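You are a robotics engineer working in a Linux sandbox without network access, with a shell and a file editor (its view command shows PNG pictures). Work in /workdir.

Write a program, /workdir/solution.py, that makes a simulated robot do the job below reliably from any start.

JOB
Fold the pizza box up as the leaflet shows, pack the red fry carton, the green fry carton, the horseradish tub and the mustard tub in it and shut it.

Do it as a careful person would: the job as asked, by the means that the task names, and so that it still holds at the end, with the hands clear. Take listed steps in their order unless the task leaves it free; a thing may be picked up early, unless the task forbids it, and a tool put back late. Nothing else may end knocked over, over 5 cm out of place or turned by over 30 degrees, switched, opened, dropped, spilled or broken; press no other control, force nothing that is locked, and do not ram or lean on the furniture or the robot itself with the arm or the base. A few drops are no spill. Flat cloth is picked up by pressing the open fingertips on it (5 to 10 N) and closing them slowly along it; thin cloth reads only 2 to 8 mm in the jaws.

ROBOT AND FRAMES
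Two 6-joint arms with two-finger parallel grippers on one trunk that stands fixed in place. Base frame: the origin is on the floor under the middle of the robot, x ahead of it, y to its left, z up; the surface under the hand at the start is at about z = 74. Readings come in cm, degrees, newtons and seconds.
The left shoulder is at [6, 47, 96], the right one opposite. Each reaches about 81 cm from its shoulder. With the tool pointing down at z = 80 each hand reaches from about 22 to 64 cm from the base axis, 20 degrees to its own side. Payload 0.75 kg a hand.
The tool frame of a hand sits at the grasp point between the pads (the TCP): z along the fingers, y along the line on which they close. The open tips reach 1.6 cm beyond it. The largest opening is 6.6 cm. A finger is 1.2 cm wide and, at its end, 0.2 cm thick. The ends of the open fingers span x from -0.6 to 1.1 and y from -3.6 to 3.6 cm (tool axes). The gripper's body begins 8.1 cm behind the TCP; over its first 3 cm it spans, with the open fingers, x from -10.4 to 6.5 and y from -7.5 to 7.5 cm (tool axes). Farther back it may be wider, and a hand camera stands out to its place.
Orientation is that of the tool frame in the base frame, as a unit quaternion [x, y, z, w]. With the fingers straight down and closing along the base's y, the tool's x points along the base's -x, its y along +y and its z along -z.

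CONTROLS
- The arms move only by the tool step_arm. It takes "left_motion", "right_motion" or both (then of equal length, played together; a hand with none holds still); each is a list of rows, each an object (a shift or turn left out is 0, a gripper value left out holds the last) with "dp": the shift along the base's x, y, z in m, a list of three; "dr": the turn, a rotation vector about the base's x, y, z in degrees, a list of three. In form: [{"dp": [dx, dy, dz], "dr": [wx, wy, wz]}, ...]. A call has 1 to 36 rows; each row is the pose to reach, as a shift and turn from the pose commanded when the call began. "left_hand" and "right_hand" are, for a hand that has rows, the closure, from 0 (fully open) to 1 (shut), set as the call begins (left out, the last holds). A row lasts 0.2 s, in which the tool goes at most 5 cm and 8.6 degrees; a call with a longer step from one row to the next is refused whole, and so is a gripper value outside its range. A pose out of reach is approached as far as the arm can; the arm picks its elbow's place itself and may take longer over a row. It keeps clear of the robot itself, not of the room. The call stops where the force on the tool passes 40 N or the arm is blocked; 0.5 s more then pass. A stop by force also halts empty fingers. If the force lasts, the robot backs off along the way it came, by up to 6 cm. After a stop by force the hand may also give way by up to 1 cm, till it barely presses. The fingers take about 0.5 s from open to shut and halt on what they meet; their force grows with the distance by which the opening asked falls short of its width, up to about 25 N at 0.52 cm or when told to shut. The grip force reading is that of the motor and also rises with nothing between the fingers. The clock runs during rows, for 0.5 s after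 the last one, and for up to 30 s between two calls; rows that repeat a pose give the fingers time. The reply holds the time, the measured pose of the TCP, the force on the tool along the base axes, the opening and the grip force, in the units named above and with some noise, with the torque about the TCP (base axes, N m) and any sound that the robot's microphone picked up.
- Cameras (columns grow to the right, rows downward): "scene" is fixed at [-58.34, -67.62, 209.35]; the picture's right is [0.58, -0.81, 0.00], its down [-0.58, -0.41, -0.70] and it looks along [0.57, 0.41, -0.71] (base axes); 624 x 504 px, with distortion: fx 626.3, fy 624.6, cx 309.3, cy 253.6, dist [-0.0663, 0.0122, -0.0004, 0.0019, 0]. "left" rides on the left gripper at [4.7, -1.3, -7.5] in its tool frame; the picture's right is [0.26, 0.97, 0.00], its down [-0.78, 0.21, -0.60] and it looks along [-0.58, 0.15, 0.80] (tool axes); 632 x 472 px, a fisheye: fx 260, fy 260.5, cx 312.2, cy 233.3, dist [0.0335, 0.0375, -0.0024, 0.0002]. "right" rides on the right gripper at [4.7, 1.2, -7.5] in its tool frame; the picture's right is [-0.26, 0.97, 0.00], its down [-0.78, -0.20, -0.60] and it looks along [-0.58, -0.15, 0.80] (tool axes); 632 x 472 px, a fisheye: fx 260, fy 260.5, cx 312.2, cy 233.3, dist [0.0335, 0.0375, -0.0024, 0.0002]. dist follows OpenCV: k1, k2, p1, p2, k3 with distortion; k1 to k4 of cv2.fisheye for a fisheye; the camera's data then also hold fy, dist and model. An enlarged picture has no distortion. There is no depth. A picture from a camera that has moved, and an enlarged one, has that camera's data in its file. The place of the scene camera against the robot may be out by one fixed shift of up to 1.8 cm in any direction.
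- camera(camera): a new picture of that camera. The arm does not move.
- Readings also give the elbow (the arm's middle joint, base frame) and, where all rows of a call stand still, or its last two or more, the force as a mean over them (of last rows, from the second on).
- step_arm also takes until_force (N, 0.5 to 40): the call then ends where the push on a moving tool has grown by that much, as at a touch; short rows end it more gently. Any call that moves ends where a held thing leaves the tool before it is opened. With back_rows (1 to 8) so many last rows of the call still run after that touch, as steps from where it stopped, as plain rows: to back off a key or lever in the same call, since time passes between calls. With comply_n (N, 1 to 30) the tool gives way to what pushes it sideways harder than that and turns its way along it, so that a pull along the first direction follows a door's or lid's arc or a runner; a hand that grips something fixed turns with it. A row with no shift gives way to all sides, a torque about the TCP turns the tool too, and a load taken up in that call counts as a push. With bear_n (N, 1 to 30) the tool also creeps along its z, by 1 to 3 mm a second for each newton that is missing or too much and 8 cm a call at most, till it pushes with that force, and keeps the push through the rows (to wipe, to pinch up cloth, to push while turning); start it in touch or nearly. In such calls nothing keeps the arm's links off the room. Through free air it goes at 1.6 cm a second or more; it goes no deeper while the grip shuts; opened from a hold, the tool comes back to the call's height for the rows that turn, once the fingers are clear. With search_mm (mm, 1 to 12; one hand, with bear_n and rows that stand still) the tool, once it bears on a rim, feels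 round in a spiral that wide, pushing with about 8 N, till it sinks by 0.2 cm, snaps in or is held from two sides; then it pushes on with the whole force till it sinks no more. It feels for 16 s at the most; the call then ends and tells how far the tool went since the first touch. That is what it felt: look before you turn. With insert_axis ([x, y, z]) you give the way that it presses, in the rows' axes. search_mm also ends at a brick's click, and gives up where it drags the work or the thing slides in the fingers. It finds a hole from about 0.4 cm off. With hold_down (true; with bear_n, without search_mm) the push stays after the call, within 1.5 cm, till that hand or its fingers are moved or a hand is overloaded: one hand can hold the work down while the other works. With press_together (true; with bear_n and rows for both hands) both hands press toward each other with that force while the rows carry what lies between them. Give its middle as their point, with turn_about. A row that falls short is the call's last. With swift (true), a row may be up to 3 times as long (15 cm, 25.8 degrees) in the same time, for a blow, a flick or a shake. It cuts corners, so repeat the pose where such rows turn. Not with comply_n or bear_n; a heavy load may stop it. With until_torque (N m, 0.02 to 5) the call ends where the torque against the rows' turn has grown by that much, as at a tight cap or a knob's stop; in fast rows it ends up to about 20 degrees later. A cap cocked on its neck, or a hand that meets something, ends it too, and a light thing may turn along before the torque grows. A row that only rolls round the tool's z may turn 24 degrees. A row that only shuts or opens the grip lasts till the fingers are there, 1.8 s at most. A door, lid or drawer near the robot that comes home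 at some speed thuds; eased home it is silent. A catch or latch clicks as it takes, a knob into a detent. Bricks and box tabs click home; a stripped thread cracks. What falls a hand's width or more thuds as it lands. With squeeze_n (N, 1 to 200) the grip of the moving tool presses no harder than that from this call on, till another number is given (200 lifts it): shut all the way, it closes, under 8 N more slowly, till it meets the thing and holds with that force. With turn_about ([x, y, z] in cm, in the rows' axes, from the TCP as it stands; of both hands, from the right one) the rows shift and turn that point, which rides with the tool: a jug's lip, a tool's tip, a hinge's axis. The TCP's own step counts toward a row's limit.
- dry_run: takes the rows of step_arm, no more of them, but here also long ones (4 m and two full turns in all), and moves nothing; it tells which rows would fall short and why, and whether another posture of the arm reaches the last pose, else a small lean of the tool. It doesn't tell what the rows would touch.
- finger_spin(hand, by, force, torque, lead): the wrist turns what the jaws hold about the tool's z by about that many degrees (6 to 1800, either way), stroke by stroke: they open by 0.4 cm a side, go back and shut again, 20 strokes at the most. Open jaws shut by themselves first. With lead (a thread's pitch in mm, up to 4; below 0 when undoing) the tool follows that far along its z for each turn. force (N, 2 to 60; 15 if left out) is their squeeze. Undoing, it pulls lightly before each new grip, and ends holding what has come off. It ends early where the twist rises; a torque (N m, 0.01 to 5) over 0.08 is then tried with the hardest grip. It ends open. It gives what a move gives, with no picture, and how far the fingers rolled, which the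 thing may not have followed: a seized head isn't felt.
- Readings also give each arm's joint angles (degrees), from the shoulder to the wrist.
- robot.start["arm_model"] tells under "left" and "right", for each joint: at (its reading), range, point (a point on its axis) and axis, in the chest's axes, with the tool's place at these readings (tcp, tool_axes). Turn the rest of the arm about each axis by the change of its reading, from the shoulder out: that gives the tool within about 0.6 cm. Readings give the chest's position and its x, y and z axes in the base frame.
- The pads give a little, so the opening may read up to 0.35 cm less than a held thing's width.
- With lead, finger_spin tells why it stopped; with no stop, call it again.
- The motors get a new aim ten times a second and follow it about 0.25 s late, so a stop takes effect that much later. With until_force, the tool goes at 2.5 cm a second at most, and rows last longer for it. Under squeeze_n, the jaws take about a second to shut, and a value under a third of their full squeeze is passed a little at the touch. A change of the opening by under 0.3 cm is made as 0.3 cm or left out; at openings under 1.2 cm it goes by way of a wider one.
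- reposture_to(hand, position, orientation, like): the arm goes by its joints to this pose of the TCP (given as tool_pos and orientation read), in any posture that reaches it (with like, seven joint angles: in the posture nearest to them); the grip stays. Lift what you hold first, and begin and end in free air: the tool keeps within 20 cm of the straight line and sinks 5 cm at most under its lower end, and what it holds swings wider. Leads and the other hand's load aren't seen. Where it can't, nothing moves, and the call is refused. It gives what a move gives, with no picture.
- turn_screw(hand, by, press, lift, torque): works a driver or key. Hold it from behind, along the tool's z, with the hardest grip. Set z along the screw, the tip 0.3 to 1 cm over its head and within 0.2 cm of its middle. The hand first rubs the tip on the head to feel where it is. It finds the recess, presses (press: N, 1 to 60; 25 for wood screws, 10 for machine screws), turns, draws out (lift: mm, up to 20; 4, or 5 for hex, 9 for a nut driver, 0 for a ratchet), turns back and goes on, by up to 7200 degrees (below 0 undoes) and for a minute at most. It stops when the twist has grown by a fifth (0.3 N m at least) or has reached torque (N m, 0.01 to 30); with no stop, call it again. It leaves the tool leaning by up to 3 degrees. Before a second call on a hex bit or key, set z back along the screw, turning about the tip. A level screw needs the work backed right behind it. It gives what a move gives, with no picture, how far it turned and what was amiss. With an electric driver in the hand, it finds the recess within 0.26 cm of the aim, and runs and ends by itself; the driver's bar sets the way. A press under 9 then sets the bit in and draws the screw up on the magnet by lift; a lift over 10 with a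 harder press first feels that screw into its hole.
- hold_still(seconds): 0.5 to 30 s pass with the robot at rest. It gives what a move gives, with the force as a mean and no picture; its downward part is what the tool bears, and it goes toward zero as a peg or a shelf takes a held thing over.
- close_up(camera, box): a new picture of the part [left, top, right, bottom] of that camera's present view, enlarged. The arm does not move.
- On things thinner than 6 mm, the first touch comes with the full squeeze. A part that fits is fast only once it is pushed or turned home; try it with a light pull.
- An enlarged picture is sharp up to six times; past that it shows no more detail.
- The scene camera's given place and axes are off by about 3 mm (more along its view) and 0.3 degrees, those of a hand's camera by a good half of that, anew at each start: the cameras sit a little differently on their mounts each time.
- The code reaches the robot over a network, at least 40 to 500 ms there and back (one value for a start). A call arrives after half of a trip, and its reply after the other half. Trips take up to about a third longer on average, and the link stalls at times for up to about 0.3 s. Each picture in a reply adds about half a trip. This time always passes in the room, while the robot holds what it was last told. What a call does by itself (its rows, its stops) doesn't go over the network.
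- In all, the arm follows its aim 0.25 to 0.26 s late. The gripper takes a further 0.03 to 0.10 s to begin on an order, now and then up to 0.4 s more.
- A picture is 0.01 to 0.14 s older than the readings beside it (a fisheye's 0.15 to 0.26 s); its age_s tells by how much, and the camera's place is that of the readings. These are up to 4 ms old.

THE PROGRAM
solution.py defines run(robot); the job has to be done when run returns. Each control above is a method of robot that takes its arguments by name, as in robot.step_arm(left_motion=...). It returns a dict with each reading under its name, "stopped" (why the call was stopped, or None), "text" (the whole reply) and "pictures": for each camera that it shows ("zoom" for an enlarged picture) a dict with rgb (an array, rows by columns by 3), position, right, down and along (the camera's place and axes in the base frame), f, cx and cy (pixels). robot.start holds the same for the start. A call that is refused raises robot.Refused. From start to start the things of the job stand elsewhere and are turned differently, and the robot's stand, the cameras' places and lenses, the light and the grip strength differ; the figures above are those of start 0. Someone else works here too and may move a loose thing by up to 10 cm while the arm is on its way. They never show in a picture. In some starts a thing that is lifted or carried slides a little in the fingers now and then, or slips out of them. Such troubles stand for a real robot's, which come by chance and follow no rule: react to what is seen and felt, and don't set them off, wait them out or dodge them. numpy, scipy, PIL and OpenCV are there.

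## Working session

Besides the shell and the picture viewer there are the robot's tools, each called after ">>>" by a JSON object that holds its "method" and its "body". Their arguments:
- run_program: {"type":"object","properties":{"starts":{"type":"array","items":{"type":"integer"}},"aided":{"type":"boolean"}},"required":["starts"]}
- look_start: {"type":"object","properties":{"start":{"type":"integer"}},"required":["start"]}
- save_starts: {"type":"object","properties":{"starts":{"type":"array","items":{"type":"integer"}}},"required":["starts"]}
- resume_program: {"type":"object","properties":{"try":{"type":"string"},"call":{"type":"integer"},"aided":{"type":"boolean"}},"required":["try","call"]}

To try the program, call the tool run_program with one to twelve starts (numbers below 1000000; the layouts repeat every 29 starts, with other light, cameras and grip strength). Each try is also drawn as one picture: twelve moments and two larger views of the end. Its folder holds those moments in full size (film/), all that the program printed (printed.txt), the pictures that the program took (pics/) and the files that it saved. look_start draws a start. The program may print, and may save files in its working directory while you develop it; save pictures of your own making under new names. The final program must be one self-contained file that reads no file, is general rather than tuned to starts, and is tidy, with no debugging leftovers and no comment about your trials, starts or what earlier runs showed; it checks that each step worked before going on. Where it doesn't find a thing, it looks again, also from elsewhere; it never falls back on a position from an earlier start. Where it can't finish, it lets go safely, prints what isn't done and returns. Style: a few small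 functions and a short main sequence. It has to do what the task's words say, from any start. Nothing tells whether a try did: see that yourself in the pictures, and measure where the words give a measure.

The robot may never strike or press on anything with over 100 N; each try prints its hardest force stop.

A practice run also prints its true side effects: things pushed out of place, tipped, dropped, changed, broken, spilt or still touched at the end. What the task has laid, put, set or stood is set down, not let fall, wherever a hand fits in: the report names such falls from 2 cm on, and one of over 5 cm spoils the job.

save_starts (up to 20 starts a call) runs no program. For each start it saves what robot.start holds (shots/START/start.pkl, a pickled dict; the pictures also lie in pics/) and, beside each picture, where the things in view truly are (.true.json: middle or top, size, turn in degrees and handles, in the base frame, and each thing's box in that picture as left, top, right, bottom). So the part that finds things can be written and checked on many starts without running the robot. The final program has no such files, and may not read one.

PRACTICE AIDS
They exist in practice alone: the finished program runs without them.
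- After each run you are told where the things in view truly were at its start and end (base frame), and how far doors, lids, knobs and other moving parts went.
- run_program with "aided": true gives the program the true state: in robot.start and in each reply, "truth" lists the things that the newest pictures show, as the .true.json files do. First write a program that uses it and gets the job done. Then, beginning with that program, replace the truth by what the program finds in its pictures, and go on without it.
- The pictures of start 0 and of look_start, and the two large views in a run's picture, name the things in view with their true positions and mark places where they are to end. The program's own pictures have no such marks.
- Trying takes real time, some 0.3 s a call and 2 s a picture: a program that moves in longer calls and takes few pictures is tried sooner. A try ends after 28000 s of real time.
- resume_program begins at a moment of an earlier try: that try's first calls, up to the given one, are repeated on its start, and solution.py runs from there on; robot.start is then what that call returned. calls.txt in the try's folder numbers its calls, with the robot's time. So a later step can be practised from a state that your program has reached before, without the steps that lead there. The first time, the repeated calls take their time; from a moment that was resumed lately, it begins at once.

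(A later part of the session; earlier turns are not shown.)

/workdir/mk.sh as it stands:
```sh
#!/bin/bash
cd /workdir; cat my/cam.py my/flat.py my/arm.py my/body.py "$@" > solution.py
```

View /workdir/my/a.png

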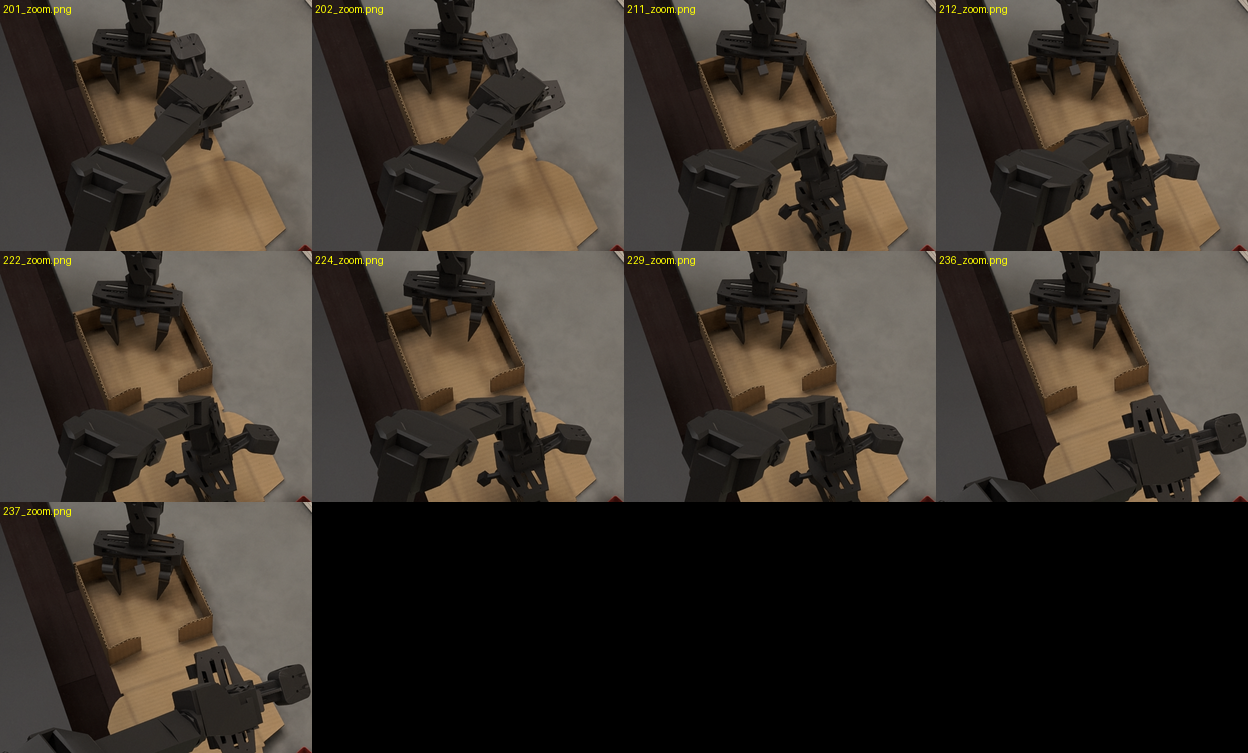

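```bash
cd /workdir/s; wc -l *.py; cat mk.sh res.sh; cat a_geo.py b_arm.py
```

```text
   68 a_geo.py
  173 b_arm.py
   63 c_box.py
   24 d_cam.py
   93 dev.py
   92 e_move.py
  318 f_fold.py
   45 fake.py
    9 lib.py
    4 t.py
   30 x1.py
   10 x2.py
  929 total
#!/bin/bash
cd /workdir/s; cat a_geo.py b_arm.py c_box.py d_cam.py e_move.py f_fold.py dev.py "$@" > ../solution.py; python3 -m pyflakes ../solution.py 2>/dev/null | head; python3 -m py_compile ../solution.py
#!/bin/bash
# res.sh run pattern-from
for d in /workdir/runs/$1_*; do echo "== $d"; sed -n "/${2:-.}/,\$p" $d/res.txt | cut -c1-${3:-170}; done
"""Folds a pizza box, packs two fry cartons and two sauce tubs in it and shuts it (cm, degrees, newtons)."""
from itertools import product

import cv2
import numpy as np
from scipy.ndimage import map_coordinates
from scipy.optimize import least_squares
from scipy.spatial.distance import cdist
from scipy.spatial.transform import Rotation

TABLE = 74.0
X, Y, Z = np.eye(3)


class Failed(Exception):
    """A step could not be done."""


# ---------------------------------------------------------------- poses

def turn(vector):
    return cv2.Rodrigues(np.radians(np.asarray(vector, float)))[0]


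def unit(vector):
    return np.asarray(vector, float) / np.linalg.norm(vector)


def pose(place=(0, 0, 0), axes=np.eye(3)):
    T = np.eye(4)
    T[:3, :3], T[:3, 3] = axes, place
    return T


def inv(T):
    return pose(-T[:3, :3].T @ T[:3, 3], T[:3, :3].T)


def carry(T, points):
    return np.asarray(points, float) @ T[:3, :3].T + T[:3, 3]


def gap(A, B):
    """The shift and the turn that lead from pose A to pose B."""
    return np.r_[B[:3, 3] - A[:3, 3], Rotation.from_matrix(B[:3, :3] @ A[:3, :3].T).as_rotvec(degrees=True)]


def nudge(T, step):
    return pose(T[:3, 3] + step[:3], turn(step[3:]) @ T[:3, :3])


def shifted(T, shift):
    return pose(T[:3, 3] + shift, T[:3, :3])


def arc(radius, angle, along=0.0):
    """A point in a crease's frame: x is the panel lying flat, z its inner side, y runs along the crease."""
    return np.array([radius * np.cos(np.radians(angle)), along, radius * np.sin(np.radians(angle))])


def hand(tip, pointing, closing, offset=0.0):
    """The tool pose that has the fingertip at tool y = offset on the given point."""
    z = unit(pointing)
    y = unit(closing - z * np.dot(closing, z))
    axes = np.array([np.cross(y, z), y, z]).T
    return pose(tip - axes @ (0.27, offset, 1.6), axes)


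# ---------------------------------------------------------------- arms

JOINTS = [0, 1, 3, 4, 5, 6]
UPPER, FORE, TOOL = np.array([5.95, 0, 30]), 30.0, 20.0
FRICTION = np.array([0.3, 0.5, 0.45, 0.17, 0.18, 0.33])
STIFFNESS = np.array([100.0, 400, 400, 30, 65, 18])
SAG = np.array([0, 0.9, 0.45, 0, 0, 0])
OPEN = 6.6
FINGER = np.array([(.3, .3, 1, .6), (.3, .55, -.1, .8), (-.2, .85, -1.4, .9), (.9, .85, -1.4, .9), (-.7, 1.3, -3.2, 1.1),
                   (1.3, 1.3, -3.2, 1.1), (-1.2, 1.7, -5.5, 1.4), (1.6, 1.7, -5.5, 1.4)])
PALM = np.array([(x, y, -9, 1.9) for x in (-2.2, 1.4) for y in (-6, -3, 0, 3, 6)] + [
    (5, 0, -7.6, 1.7), (-5.5, 0, -11.5, 1.8), (-9, 0, -11.8, 3), (0, 0, -12, 3), (0, 0, -16, 3.5), (0, 0, -20, 3.6)])
FINGERS = 2 * len(FINGER)


class Arm:
    """Kinematics of one arm, with what has been learnt of its reading errors and its sag."""

    def __init__(self, name, start):
        model, camera = start['arm_model'][name], start['pictures'][name]
        self.name, self.sign = name, (-1 if name == 'left' else 1)
        self.shoulder = np.add(model['point'][1], start['chest position'])
        self.limits = np.array(model['range'])[JOINTS]
        self.q = np.array(model['at'])[JOINTS]
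        self.goal = self.q.copy()
        self.error = np.zeros(15)
        self.bias, self.slack, self.push = -SAG, np.zeros(6), np.zeros(3)
        self.width, self.force, self.adrift = OPEN, np.zeros(3), False
        self.sent = pose(self.chain(self.q + self.bias)[0][:3, 3], np.diag([-1.0, 1, -1]))
        self.mount = inv(self.chain(self.q)[0]) @ camera_pose(camera)

    def chain(self, q):
        """The tool's pose, the joints' axes and a point on each."""
        upper = turn(Z * self.sign * q[0]) @ turn(Y * q[1])
        fore = upper @ turn(Y * q[2]) @ turn(Z * self.sign * q[3])
        tool = fore @ turn(Y * q[4]) @ turn(Z * self.sign * q[5])
        elbow = self.shoulder + upper @ UPPER
        wrist = elbow + FORE * fore[:, 2]
        axes = [Z * self.sign, upper[:, 1], upper[:, 1], fore[:, 2] * self.sign, fore[:, 1], tool[:, 2] * self.sign]
        return pose(wrist + TOOL * tool[:, 2], tool), np.array(axes), np.array([self.shoulder] * 2 + [elbow] + [wrist] * 3)

    def tool(self, q=None, error=None):
        error = self.error if error is None else error
        return shifted(self.chain((self.q if q is None else q) + error[:6])[0], error[6:9])

    def eye(self, q=None, error=None):
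        error = self.error if error is None else error
        return self.tool(q, error) @ self.mount @ pose(error[9:12], turn(error[12:]))

    def solve(self, T, near=None, margin=1.5):
        """The joint readings for a tool pose, or None where it is out of reach."""
        wrist = T[:3, 3] - TOOL * T[:3, 2] - self.error[6:9] - self.shoulder
        upper, crook = np.linalg.norm(UPPER), np.arctan2(UPPER[0], UPPER[2])
        cosine = (wrist @ wrist - upper ** 2 - FORE ** 2) / (2 * upper * FORE)
        if abs(cosine) > np.cos(np.radians(3.5 * margin)):
            return None
        bend, swing = np.arccos(cosine), np.arctan2(wrist[1], wrist[0])
        rise = np.arctan2(np.hypot(*wrist[:2]), wrist[2]) - np.arctan2(FORE * np.sin(bend), upper + FORE * cosine) - crook
        M = (turn(Z * np.degrees(swing)) @ turn(Y * np.degrees(rise + bend + crook))).T @ T[:3, :3]
        found = [np.degrees([self.sign * swing, rise, bend + crook, self.sign * np.arctan2(s * M[1, 2], s * M[0, 2]),
                             s * np.arccos(np.clip(M[2, 2], -1, 1)), self.sign * np.arctan2(s * M[2, 1], -s * M[2, 0])])
                 - self.error[:6] for s in (1, -1)]
        q = found[0] if near is None else min(found, key=lambda q: abs(q[3] - near[3]))
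        return q if np.all((q > self.limits[:, 0] + margin) & (q < self.limits[:, 1] - margin)) else None

    def spheres(self, q=None, width=None):
        """Fingers, hand and forearm as spheres (x, y, z, radius), the fingers first."""
        T, _, points = self.chain((self.goal if q is None else q) + self.error[:6])
        finger = FINGER + [0, (self.width if width is None else width) / 2, 0, 0]
        parts = np.r_[finger, finger * [1, -1, 1, 1], PALM]
        fore = points[3] + np.linspace(0.15, 1, 7)[:, None] * (points[2] - points[3])
        return np.c_[np.r_[carry(T, parts[:, :3]), fore] + self.error[6:9], np.r_[parts[:, 3], [3.6] * 7]]

    def plan(self, way, speed=3.0, spin=6.0):
        """Steps (joint readings, push) through tool poses, each of which may come paired with a push."""
        T0, push0, q, steps = self.tool(self.goal), self.push, self.goal, []
        for stop in way:
            T, push = stop if isinstance(stop, tuple) else (stop, np.zeros(3))
            d = gap(T0, T)
            n = int(np.ceil(max(np.linalg.norm(d[:3]) / speed, np.linalg.norm(d[3:]) / spin, np.linalg.norm(push - push0) / 3, 0.1)))
            for share in np.arange(1, n + 1) / n:
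                last, q = q, self.solve(nudge(T0, d * share), q)
                if q is None or np.abs(q - last).max() > 60:
                    raise Failed(f'the {self.name} arm cannot reach {T[:3, 3].round()}')
                steps.append((q, push0 + (push - push0) * share))
            T0, push0 = T, push
        return steps

    def command(self, q, push):
        """The pose to send for a step: it leads the joints by their sag, their friction and the strain of the push."""
        self.slack = np.clip(self.slack + (q - self.goal) / 0.1, -1, 1)
        self.goal, self.push = q, push
        T, axes, points = self.chain(q)
        strain = np.cross(axes, carry(T, 1.6 * Z) - points) @ push / STIFFNESS
        return self.chain(q + self.bias + FRICTION * self.slack + strain)[0]

    def learn(self):
        self.bias = np.clip(self.bias + np.clip(self.goal - self.q, -1, 1), -SAG - 1.5, 1.5 - SAG)
        self.goal = self.q.copy()


class Rig:
    """The robot's calls, keeping both arms' state up to date."""

    def __init__(self, robot):
        self.robot = robot
        self.arms = [Arm(name, robot.start) for name in ('left', 'right')]
        self.clicks = 0
        self.note(robot.start)

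    def other(self, arm):
        return self.arms[arm is self.arms[0]]

    def note(self, reply):
        for arm in self.arms:
            arm.q = np.array(reply[arm.name + '_joint angles'])[JOINTS]
            arm.force = np.array(reply[arm.name + '_wrist_force'])
            arm.width = reply[arm.name + '_finger_gap']
        self.clicks += reply['text'].count('click')
        return reply

    def look(self, camera):
        return self.robot.camera(camera=camera)['pictures'][camera]

    def play(self, paths, grips={}, rest=0, **options):
        """Runs planned steps of one or both arms; tells whether they ran to their end."""
        count = max(map(len, paths.values())) + rest
        marks = [[arm.sent for arm in paths]]
        for k in range(count):
            steps = [(A, gap(A, arm.command(*path[min(k, len(path) - 1)]))) for A, (arm, path) in zip(marks[-1], paths.items())]
            n = 1 + int(max(max(np.linalg.norm(d[:3]) / 4.8, np.linalg.norm(d[3:]) / 8.4) for _, d in steps))
            marks += [[nudge(A, d * share) for A, d in steps] for share in np.arange(1, n + 1) / n]
        for first in range(1, len(marks), 36):
            for arm, poses in zip(paths, zip(*marks[first:first + 36])):
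                options[arm.name + '_motion'] = [{'dp': (d[:3] / 100).tolist(), 'dr': d[3:].tolist()} for d in (gap(arm.sent, T) for T in poses)]
                arm.sent = poses[-1]
                if arm in grips:
                    options[arm.name + '_hand'] = float(np.clip(1 - grips[arm] / OPEN, 0, 1))
            reply = self.note(self.robot.step_arm(**options))
            if reply['stopped']:
                for arm in self.arms:
                    arm.goal, arm.sent, arm.push, arm.adrift = arm.q.copy(), arm.chain(arm.q)[0], np.zeros(3), True
                return False
        return True

    def move(self, arm, way, speed=3.0, spin=6.0, grip=None, **options):
        return self.play({arm: arm.plan(way, speed, spin)}, {} if grip is None else {arm: grip}, **options)

    def resume(self, arm):
        """A stop leaves the commanded pose unknown; this sets it anew, in free air."""
        arm.sent = arm.command(arm.q, np.zeros(3))
        self.note(self.robot.reposture_to(hand=arm.name, position=arm.sent[:3, 3].tolist(),
                                          orientation=Rotation.from_matrix(arm.sent[:3, :3]).as_quat().tolist()))
        arm.adrift = False

    def insist(self, arm, way, within=0.12, most=22):
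        """Pushes harder along the given way till the tool has got as far as it was sent."""
        for _ in range(4):
            T = arm.tool(arm.goal)
            short = (T[:3, 3] - arm.tool()[:3, 3]) @ way
            if short < within or arm.push @ way > most or not self.move(arm, [(T, arm.push + way * min(4, 5 * short + 0.5))], rest=1):
                return

    def settle(self, arm, T, within=0.12):
        """Brings the tool onto T in free air by its readings."""
        for _ in range(2):
            arm.learn()
            if np.linalg.norm(arm.tool()[:3, 3] - T[:3, 3]) < within:
                return
            self.move(arm, [T], 1.5, 3, rest=1)
        arm.learn()
```

```bash
cd /workdir/s; cat c_box.py d_cam.py e_move.py
```

```text
# ---------------------------------------------------------------- the box
# Its frame: the middle of the floor, y towards the lid, the front at -y; a side s is +1 or -1 along x.

def both(half):
    return half + [(-x, y) for x, y in half[::-1]]


CARD, WALL = 0.28, 5.32
PANELS = {  # name: (parent, a point of the crease, the way from the crease into the panel, outline lying flat)
    'floor': (None, None, None, both([(9.15, -9.65), (9.15, 9.65)])),
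    'front': ('floor', (0, -9.65), -Y, both([(9.25, -9.65), (9.25, -14.96)])),
    'top': ('front', (0, -14.96), -Y, both([(9.1, -14.96), (8.92, -15.64)])),
    'inner': ('top', (0, -15.64), -Y, both([(8.9, -15.64), (8.6, -20.85)])),
    'back': ('floor', (0, 9.65), Y, both([(9.15, 9.65), (9.15, 14.96)])),
    'lid': ('back', (0, 14.96), Y, both([(8.8, 14.96), (8.8, 33.26)])),
    'flap': ('lid', (0, 33.26), Y, both([(8.24, 33.26), (7.06, 37.77)]))}
for _s in (1, -1):
    PANELS['side', _s] = ('floor', (9.15 * _s, 0), X * _s, [(x * _s, y) for x, y in [(9.15, -9.4), (14.47, -9.4), (14.47, 9.4), (9.15, 9.4)]])
    PANELS['wing', _s] = ('lid', (8.7 * _s, 24), X * _s, [(x * _s, y) for x, y in [
        (8.7, 15.35), (10.05, 16.1), (11.25, 17.15), (12.27, 18.65), (13.22, 20.55), (13.22, 30.88), (8.7, 32.66)]])
    for _name, _e in (('front ear', -1), ('back ear', 1)):
        PANELS[_name, _s] = (('side', _s), (9.15 * _s, 9.32 * _e), Y * _e, [(x * _s, y * _e) for x, y in [
            (9.5, 9.32), (14.28, 9.32), (14.28, 13.3), (13.3, 15.35), (9.5, 15.35)]])


def filled(outline, step=1.0):
    """Points that cover a flat outline."""
    outline = np.array(outline, np.float32)
    grid = product(*[np.linspace(lo, hi, int((hi - lo) / step) + 2) for lo, hi in zip(outline.min(0), outline.max(0))])
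    return np.array([(x, y, CARD / 2) for x, y in grid if cv2.pointPolygonTest(outline, (float(x), float(y)), True) > -0.3])


SHEETS = {name: filled(panel[3]) for name, panel in PANELS.items()}


class Box:
    """Where the box stands and how far each crease is folded."""

    def __init__(self, place, angles=()):
        self.place = np.array(place, float)
        self.angles = {**dict.fromkeys(PANELS, 0.0), **dict(angles)}

    def bent(self, angles):
        return Box(self.place, {**self.angles, **angles})

    def frame(self, name='floor'):
        """Carries a panel from its place on the flat blank to where it is now."""
        if name == 'floor':
            return pose((*self.place[:2], TABLE), turn(Z * self.place[2]))
        return self.crease(name) @ pose(axes=turn(-Y * self.angles[name])) @ inv(flat_crease(name))

    def crease(self, name, along=0.0):
        return self.frame(PANELS[name][0]) @ flat_crease(name) @ pose(Y * along)

    def points(self, skip=()):
        return np.concatenate([carry(self.frame(name), sheet) for name, sheet in SHEETS.items() if name not in skip])


def flat_crease(name):
    _, point, out, _ = PANELS[name]
    return pose((*point, CARD / 2), np.array([out, np.cross(Z, out), Z]).T)


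# ---------------------------------------------------------------- pictures

def camera_pose(picture):
    return pose(picture['position'], Rotation.from_matrix(np.array([picture['right'], picture['down'], picture['along']]).T).as_matrix())


def project(picture, eye, points):
    """The pixels of points, seen from the camera pose eye."""
    x, y, z = np.moveaxis(carry(inv(eye), points), -1, 0)
    k = picture.get('dist')
    if picture.get('model') == 'fisheye':
        r = np.hypot(x, y) + 1e-9
        angle = np.arctan2(r, z)
        scale = angle * np.polyval([*k[::-1], 1], angle ** 2) / r
        u, v = x * scale, y * scale
    else:
        u, v = x / np.maximum(z, 1e-3), y / np.maximum(z, 1e-3)
        if k is not None:
            r2 = u * u + v * v
            scale = np.polyval([k[4], k[1], k[0], 1], r2)
            u, v = u * scale + 2 * k[2] * u * v + k[3] * (r2 + 2 * u * u), v * scale + k[2] * (r2 + 2 * v * v) + 2 * k[3] * u * v
    return np.stack([picture['cx'] + picture['f'] * u, picture['cy'] + picture.get('fy', picture['f']) * v], -1)


# ---------------------------------------------------------------- choosing postures and getting there

PLATFORM = np.array([(17.5, y, z) for y in range(-56, 57, 3) for z in (79, 83)] + [(8, 0, z) for z in range(84, 140, 3)], float)


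def room(rig, arm, q, things, width=None, first=0, alone=False):
    """The least distance of the arm's spheres, from the given one on, to table, things and the other arm."""
    own = arm.spheres(q, width)
    part = own[first:]
    least = min((part[:, 2] - part[:, 3]).min() - TABLE, (cdist(part[:, :3], np.r_[things, PLATFORM]) - part[:, 3:]).min())
    if alone:
        return least
    other = rig.other(arm).spheres()
    return min(least, (cdist(own[:, :3], other[:, :3]) - own[:, 3:] - other[:, 3]).min() - 1)


def trial(arm, poses):
    """The joint readings at a row of poses, or None where the arm cannot follow it with ease."""
    readings = [arm.solve(poses[0], margin=5)]
    for A, B in zip(poses, poses[1:]):
        q, d = readings[-1], gap(A, B)
        n = 1 + int(np.linalg.norm(d[3:]) / 9)
        for k in range(1, n + 1):
            if q is not None:
                last, q = q, arm.solve(nudge(A, d * k / n), q, 5)
                if q is not None and np.abs(q - last).max() > 45:
                    return None
        readings.append(q)
    return None if readings[-1] is None else np.array(readings)


def choose(rig, arms, options, poses, things, cost=lambda *option: 0, alone=False):
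    """The arm and option whose poses are in reach, with room around the hand, and at the least cost."""
    found = []
    for arm, option in product(arms, options):
        readings = trial(arm, poses(*option))
        if readings is not None:
            stretch = max(0, 50 - readings[:, 2].min()) / 10 + max(0, 25 - np.abs(readings[:, 4]).min()) / 5 \
                + max(0, np.abs(readings[:, 5]).max() - 145) / 8
            found.append((cost(*option) + stretch + np.abs(readings[0] - arm.goal).max() / 200, arm, option, readings))
    best = None
    for price, arm, option, readings in sorted(found, key=lambda entry: entry[0]):
        if best is None or price < best[0]:
            least = min(room(rig, arm, q, things, OPEN, FINGERS, alone) for q in readings)
            price += 3 * max(0, 2 - least)
            if least > 0 and (best is None or price < best[0]):
                best = price, arm, option
    if best is None:
        raise Failed('no posture reaches the work')
    return best[1:]


def joint_path(arm, stops):
    path = []
    for a, b in zip(stops, stops[1:]):
        marks = [arm.tool(a + (b - a) * share) for share in np.linspace(0, 1, 7)]
        steps = np.array([gap(A, B) for A, B in zip(marks, marks[1:])])
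        n = int(np.ceil(6 * max(np.linalg.norm(steps[:, :3], axis=1).max() / 3.5, np.linalg.norm(steps[:, 3:], axis=1).max() / 7.2, 0.01)))
        path += [a + (b - a) * k / n for k in range(1, n + 1)]
    return path


def travel(rig, arm, T, things, grip=None, exact=True):
    """Goes through free air to T, lifting or drawing in on the way as far as is needed."""
    if arm.adrift:
        rig.resume(arm)
    here, there = arm.tool(arm.goal), arm.solve(T)
    if there is None:
        raise Failed(f'the {arm.name} arm cannot reach {T[:3, 3].round()}')
    width = max(arm.width, grip or 0)
    wanted = min(2.5, room(rig, arm, arm.goal, things, width), room(rig, arm, there, things, width)) - 0.3
    best = None
    for up, over, inward in sorted(product((0, 4, 9, 16), (0, 4, 9, 16), (0, 10, 20)), key=sum):
        stops = [arm.solve(shifted(A, Z * lift + inward * unit((arm.shoulder - A[:3, 3]) * (1, 1, 0))), near)
                 for A, lift, near in ((here, up, arm.goal), (T, over, there))]
        if all(q is not None for q in stops):
            path = joint_path(arm, [arm.goal, *stops, there])
            least = min(room(rig, arm, q, things, width) for q in path)
            if best is None or least > best[0]:
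                best = least, path
            if least > wanted:
                break
    if best is None or best[0] < min(0, wanted):
        raise Failed(f'the {arm.name} arm has no free way')
    if not rig.play({arm: [(q, np.zeros(3)) for q in best[1]]}, {arm: grip} if width == grip else {}):
        raise Failed(f'the {arm.name} arm was stopped on its way')
    if grip is not None and grip < width:
        rig.move(arm, [T], grip=grip)
    if exact:
        rig.settle(arm, T)
```

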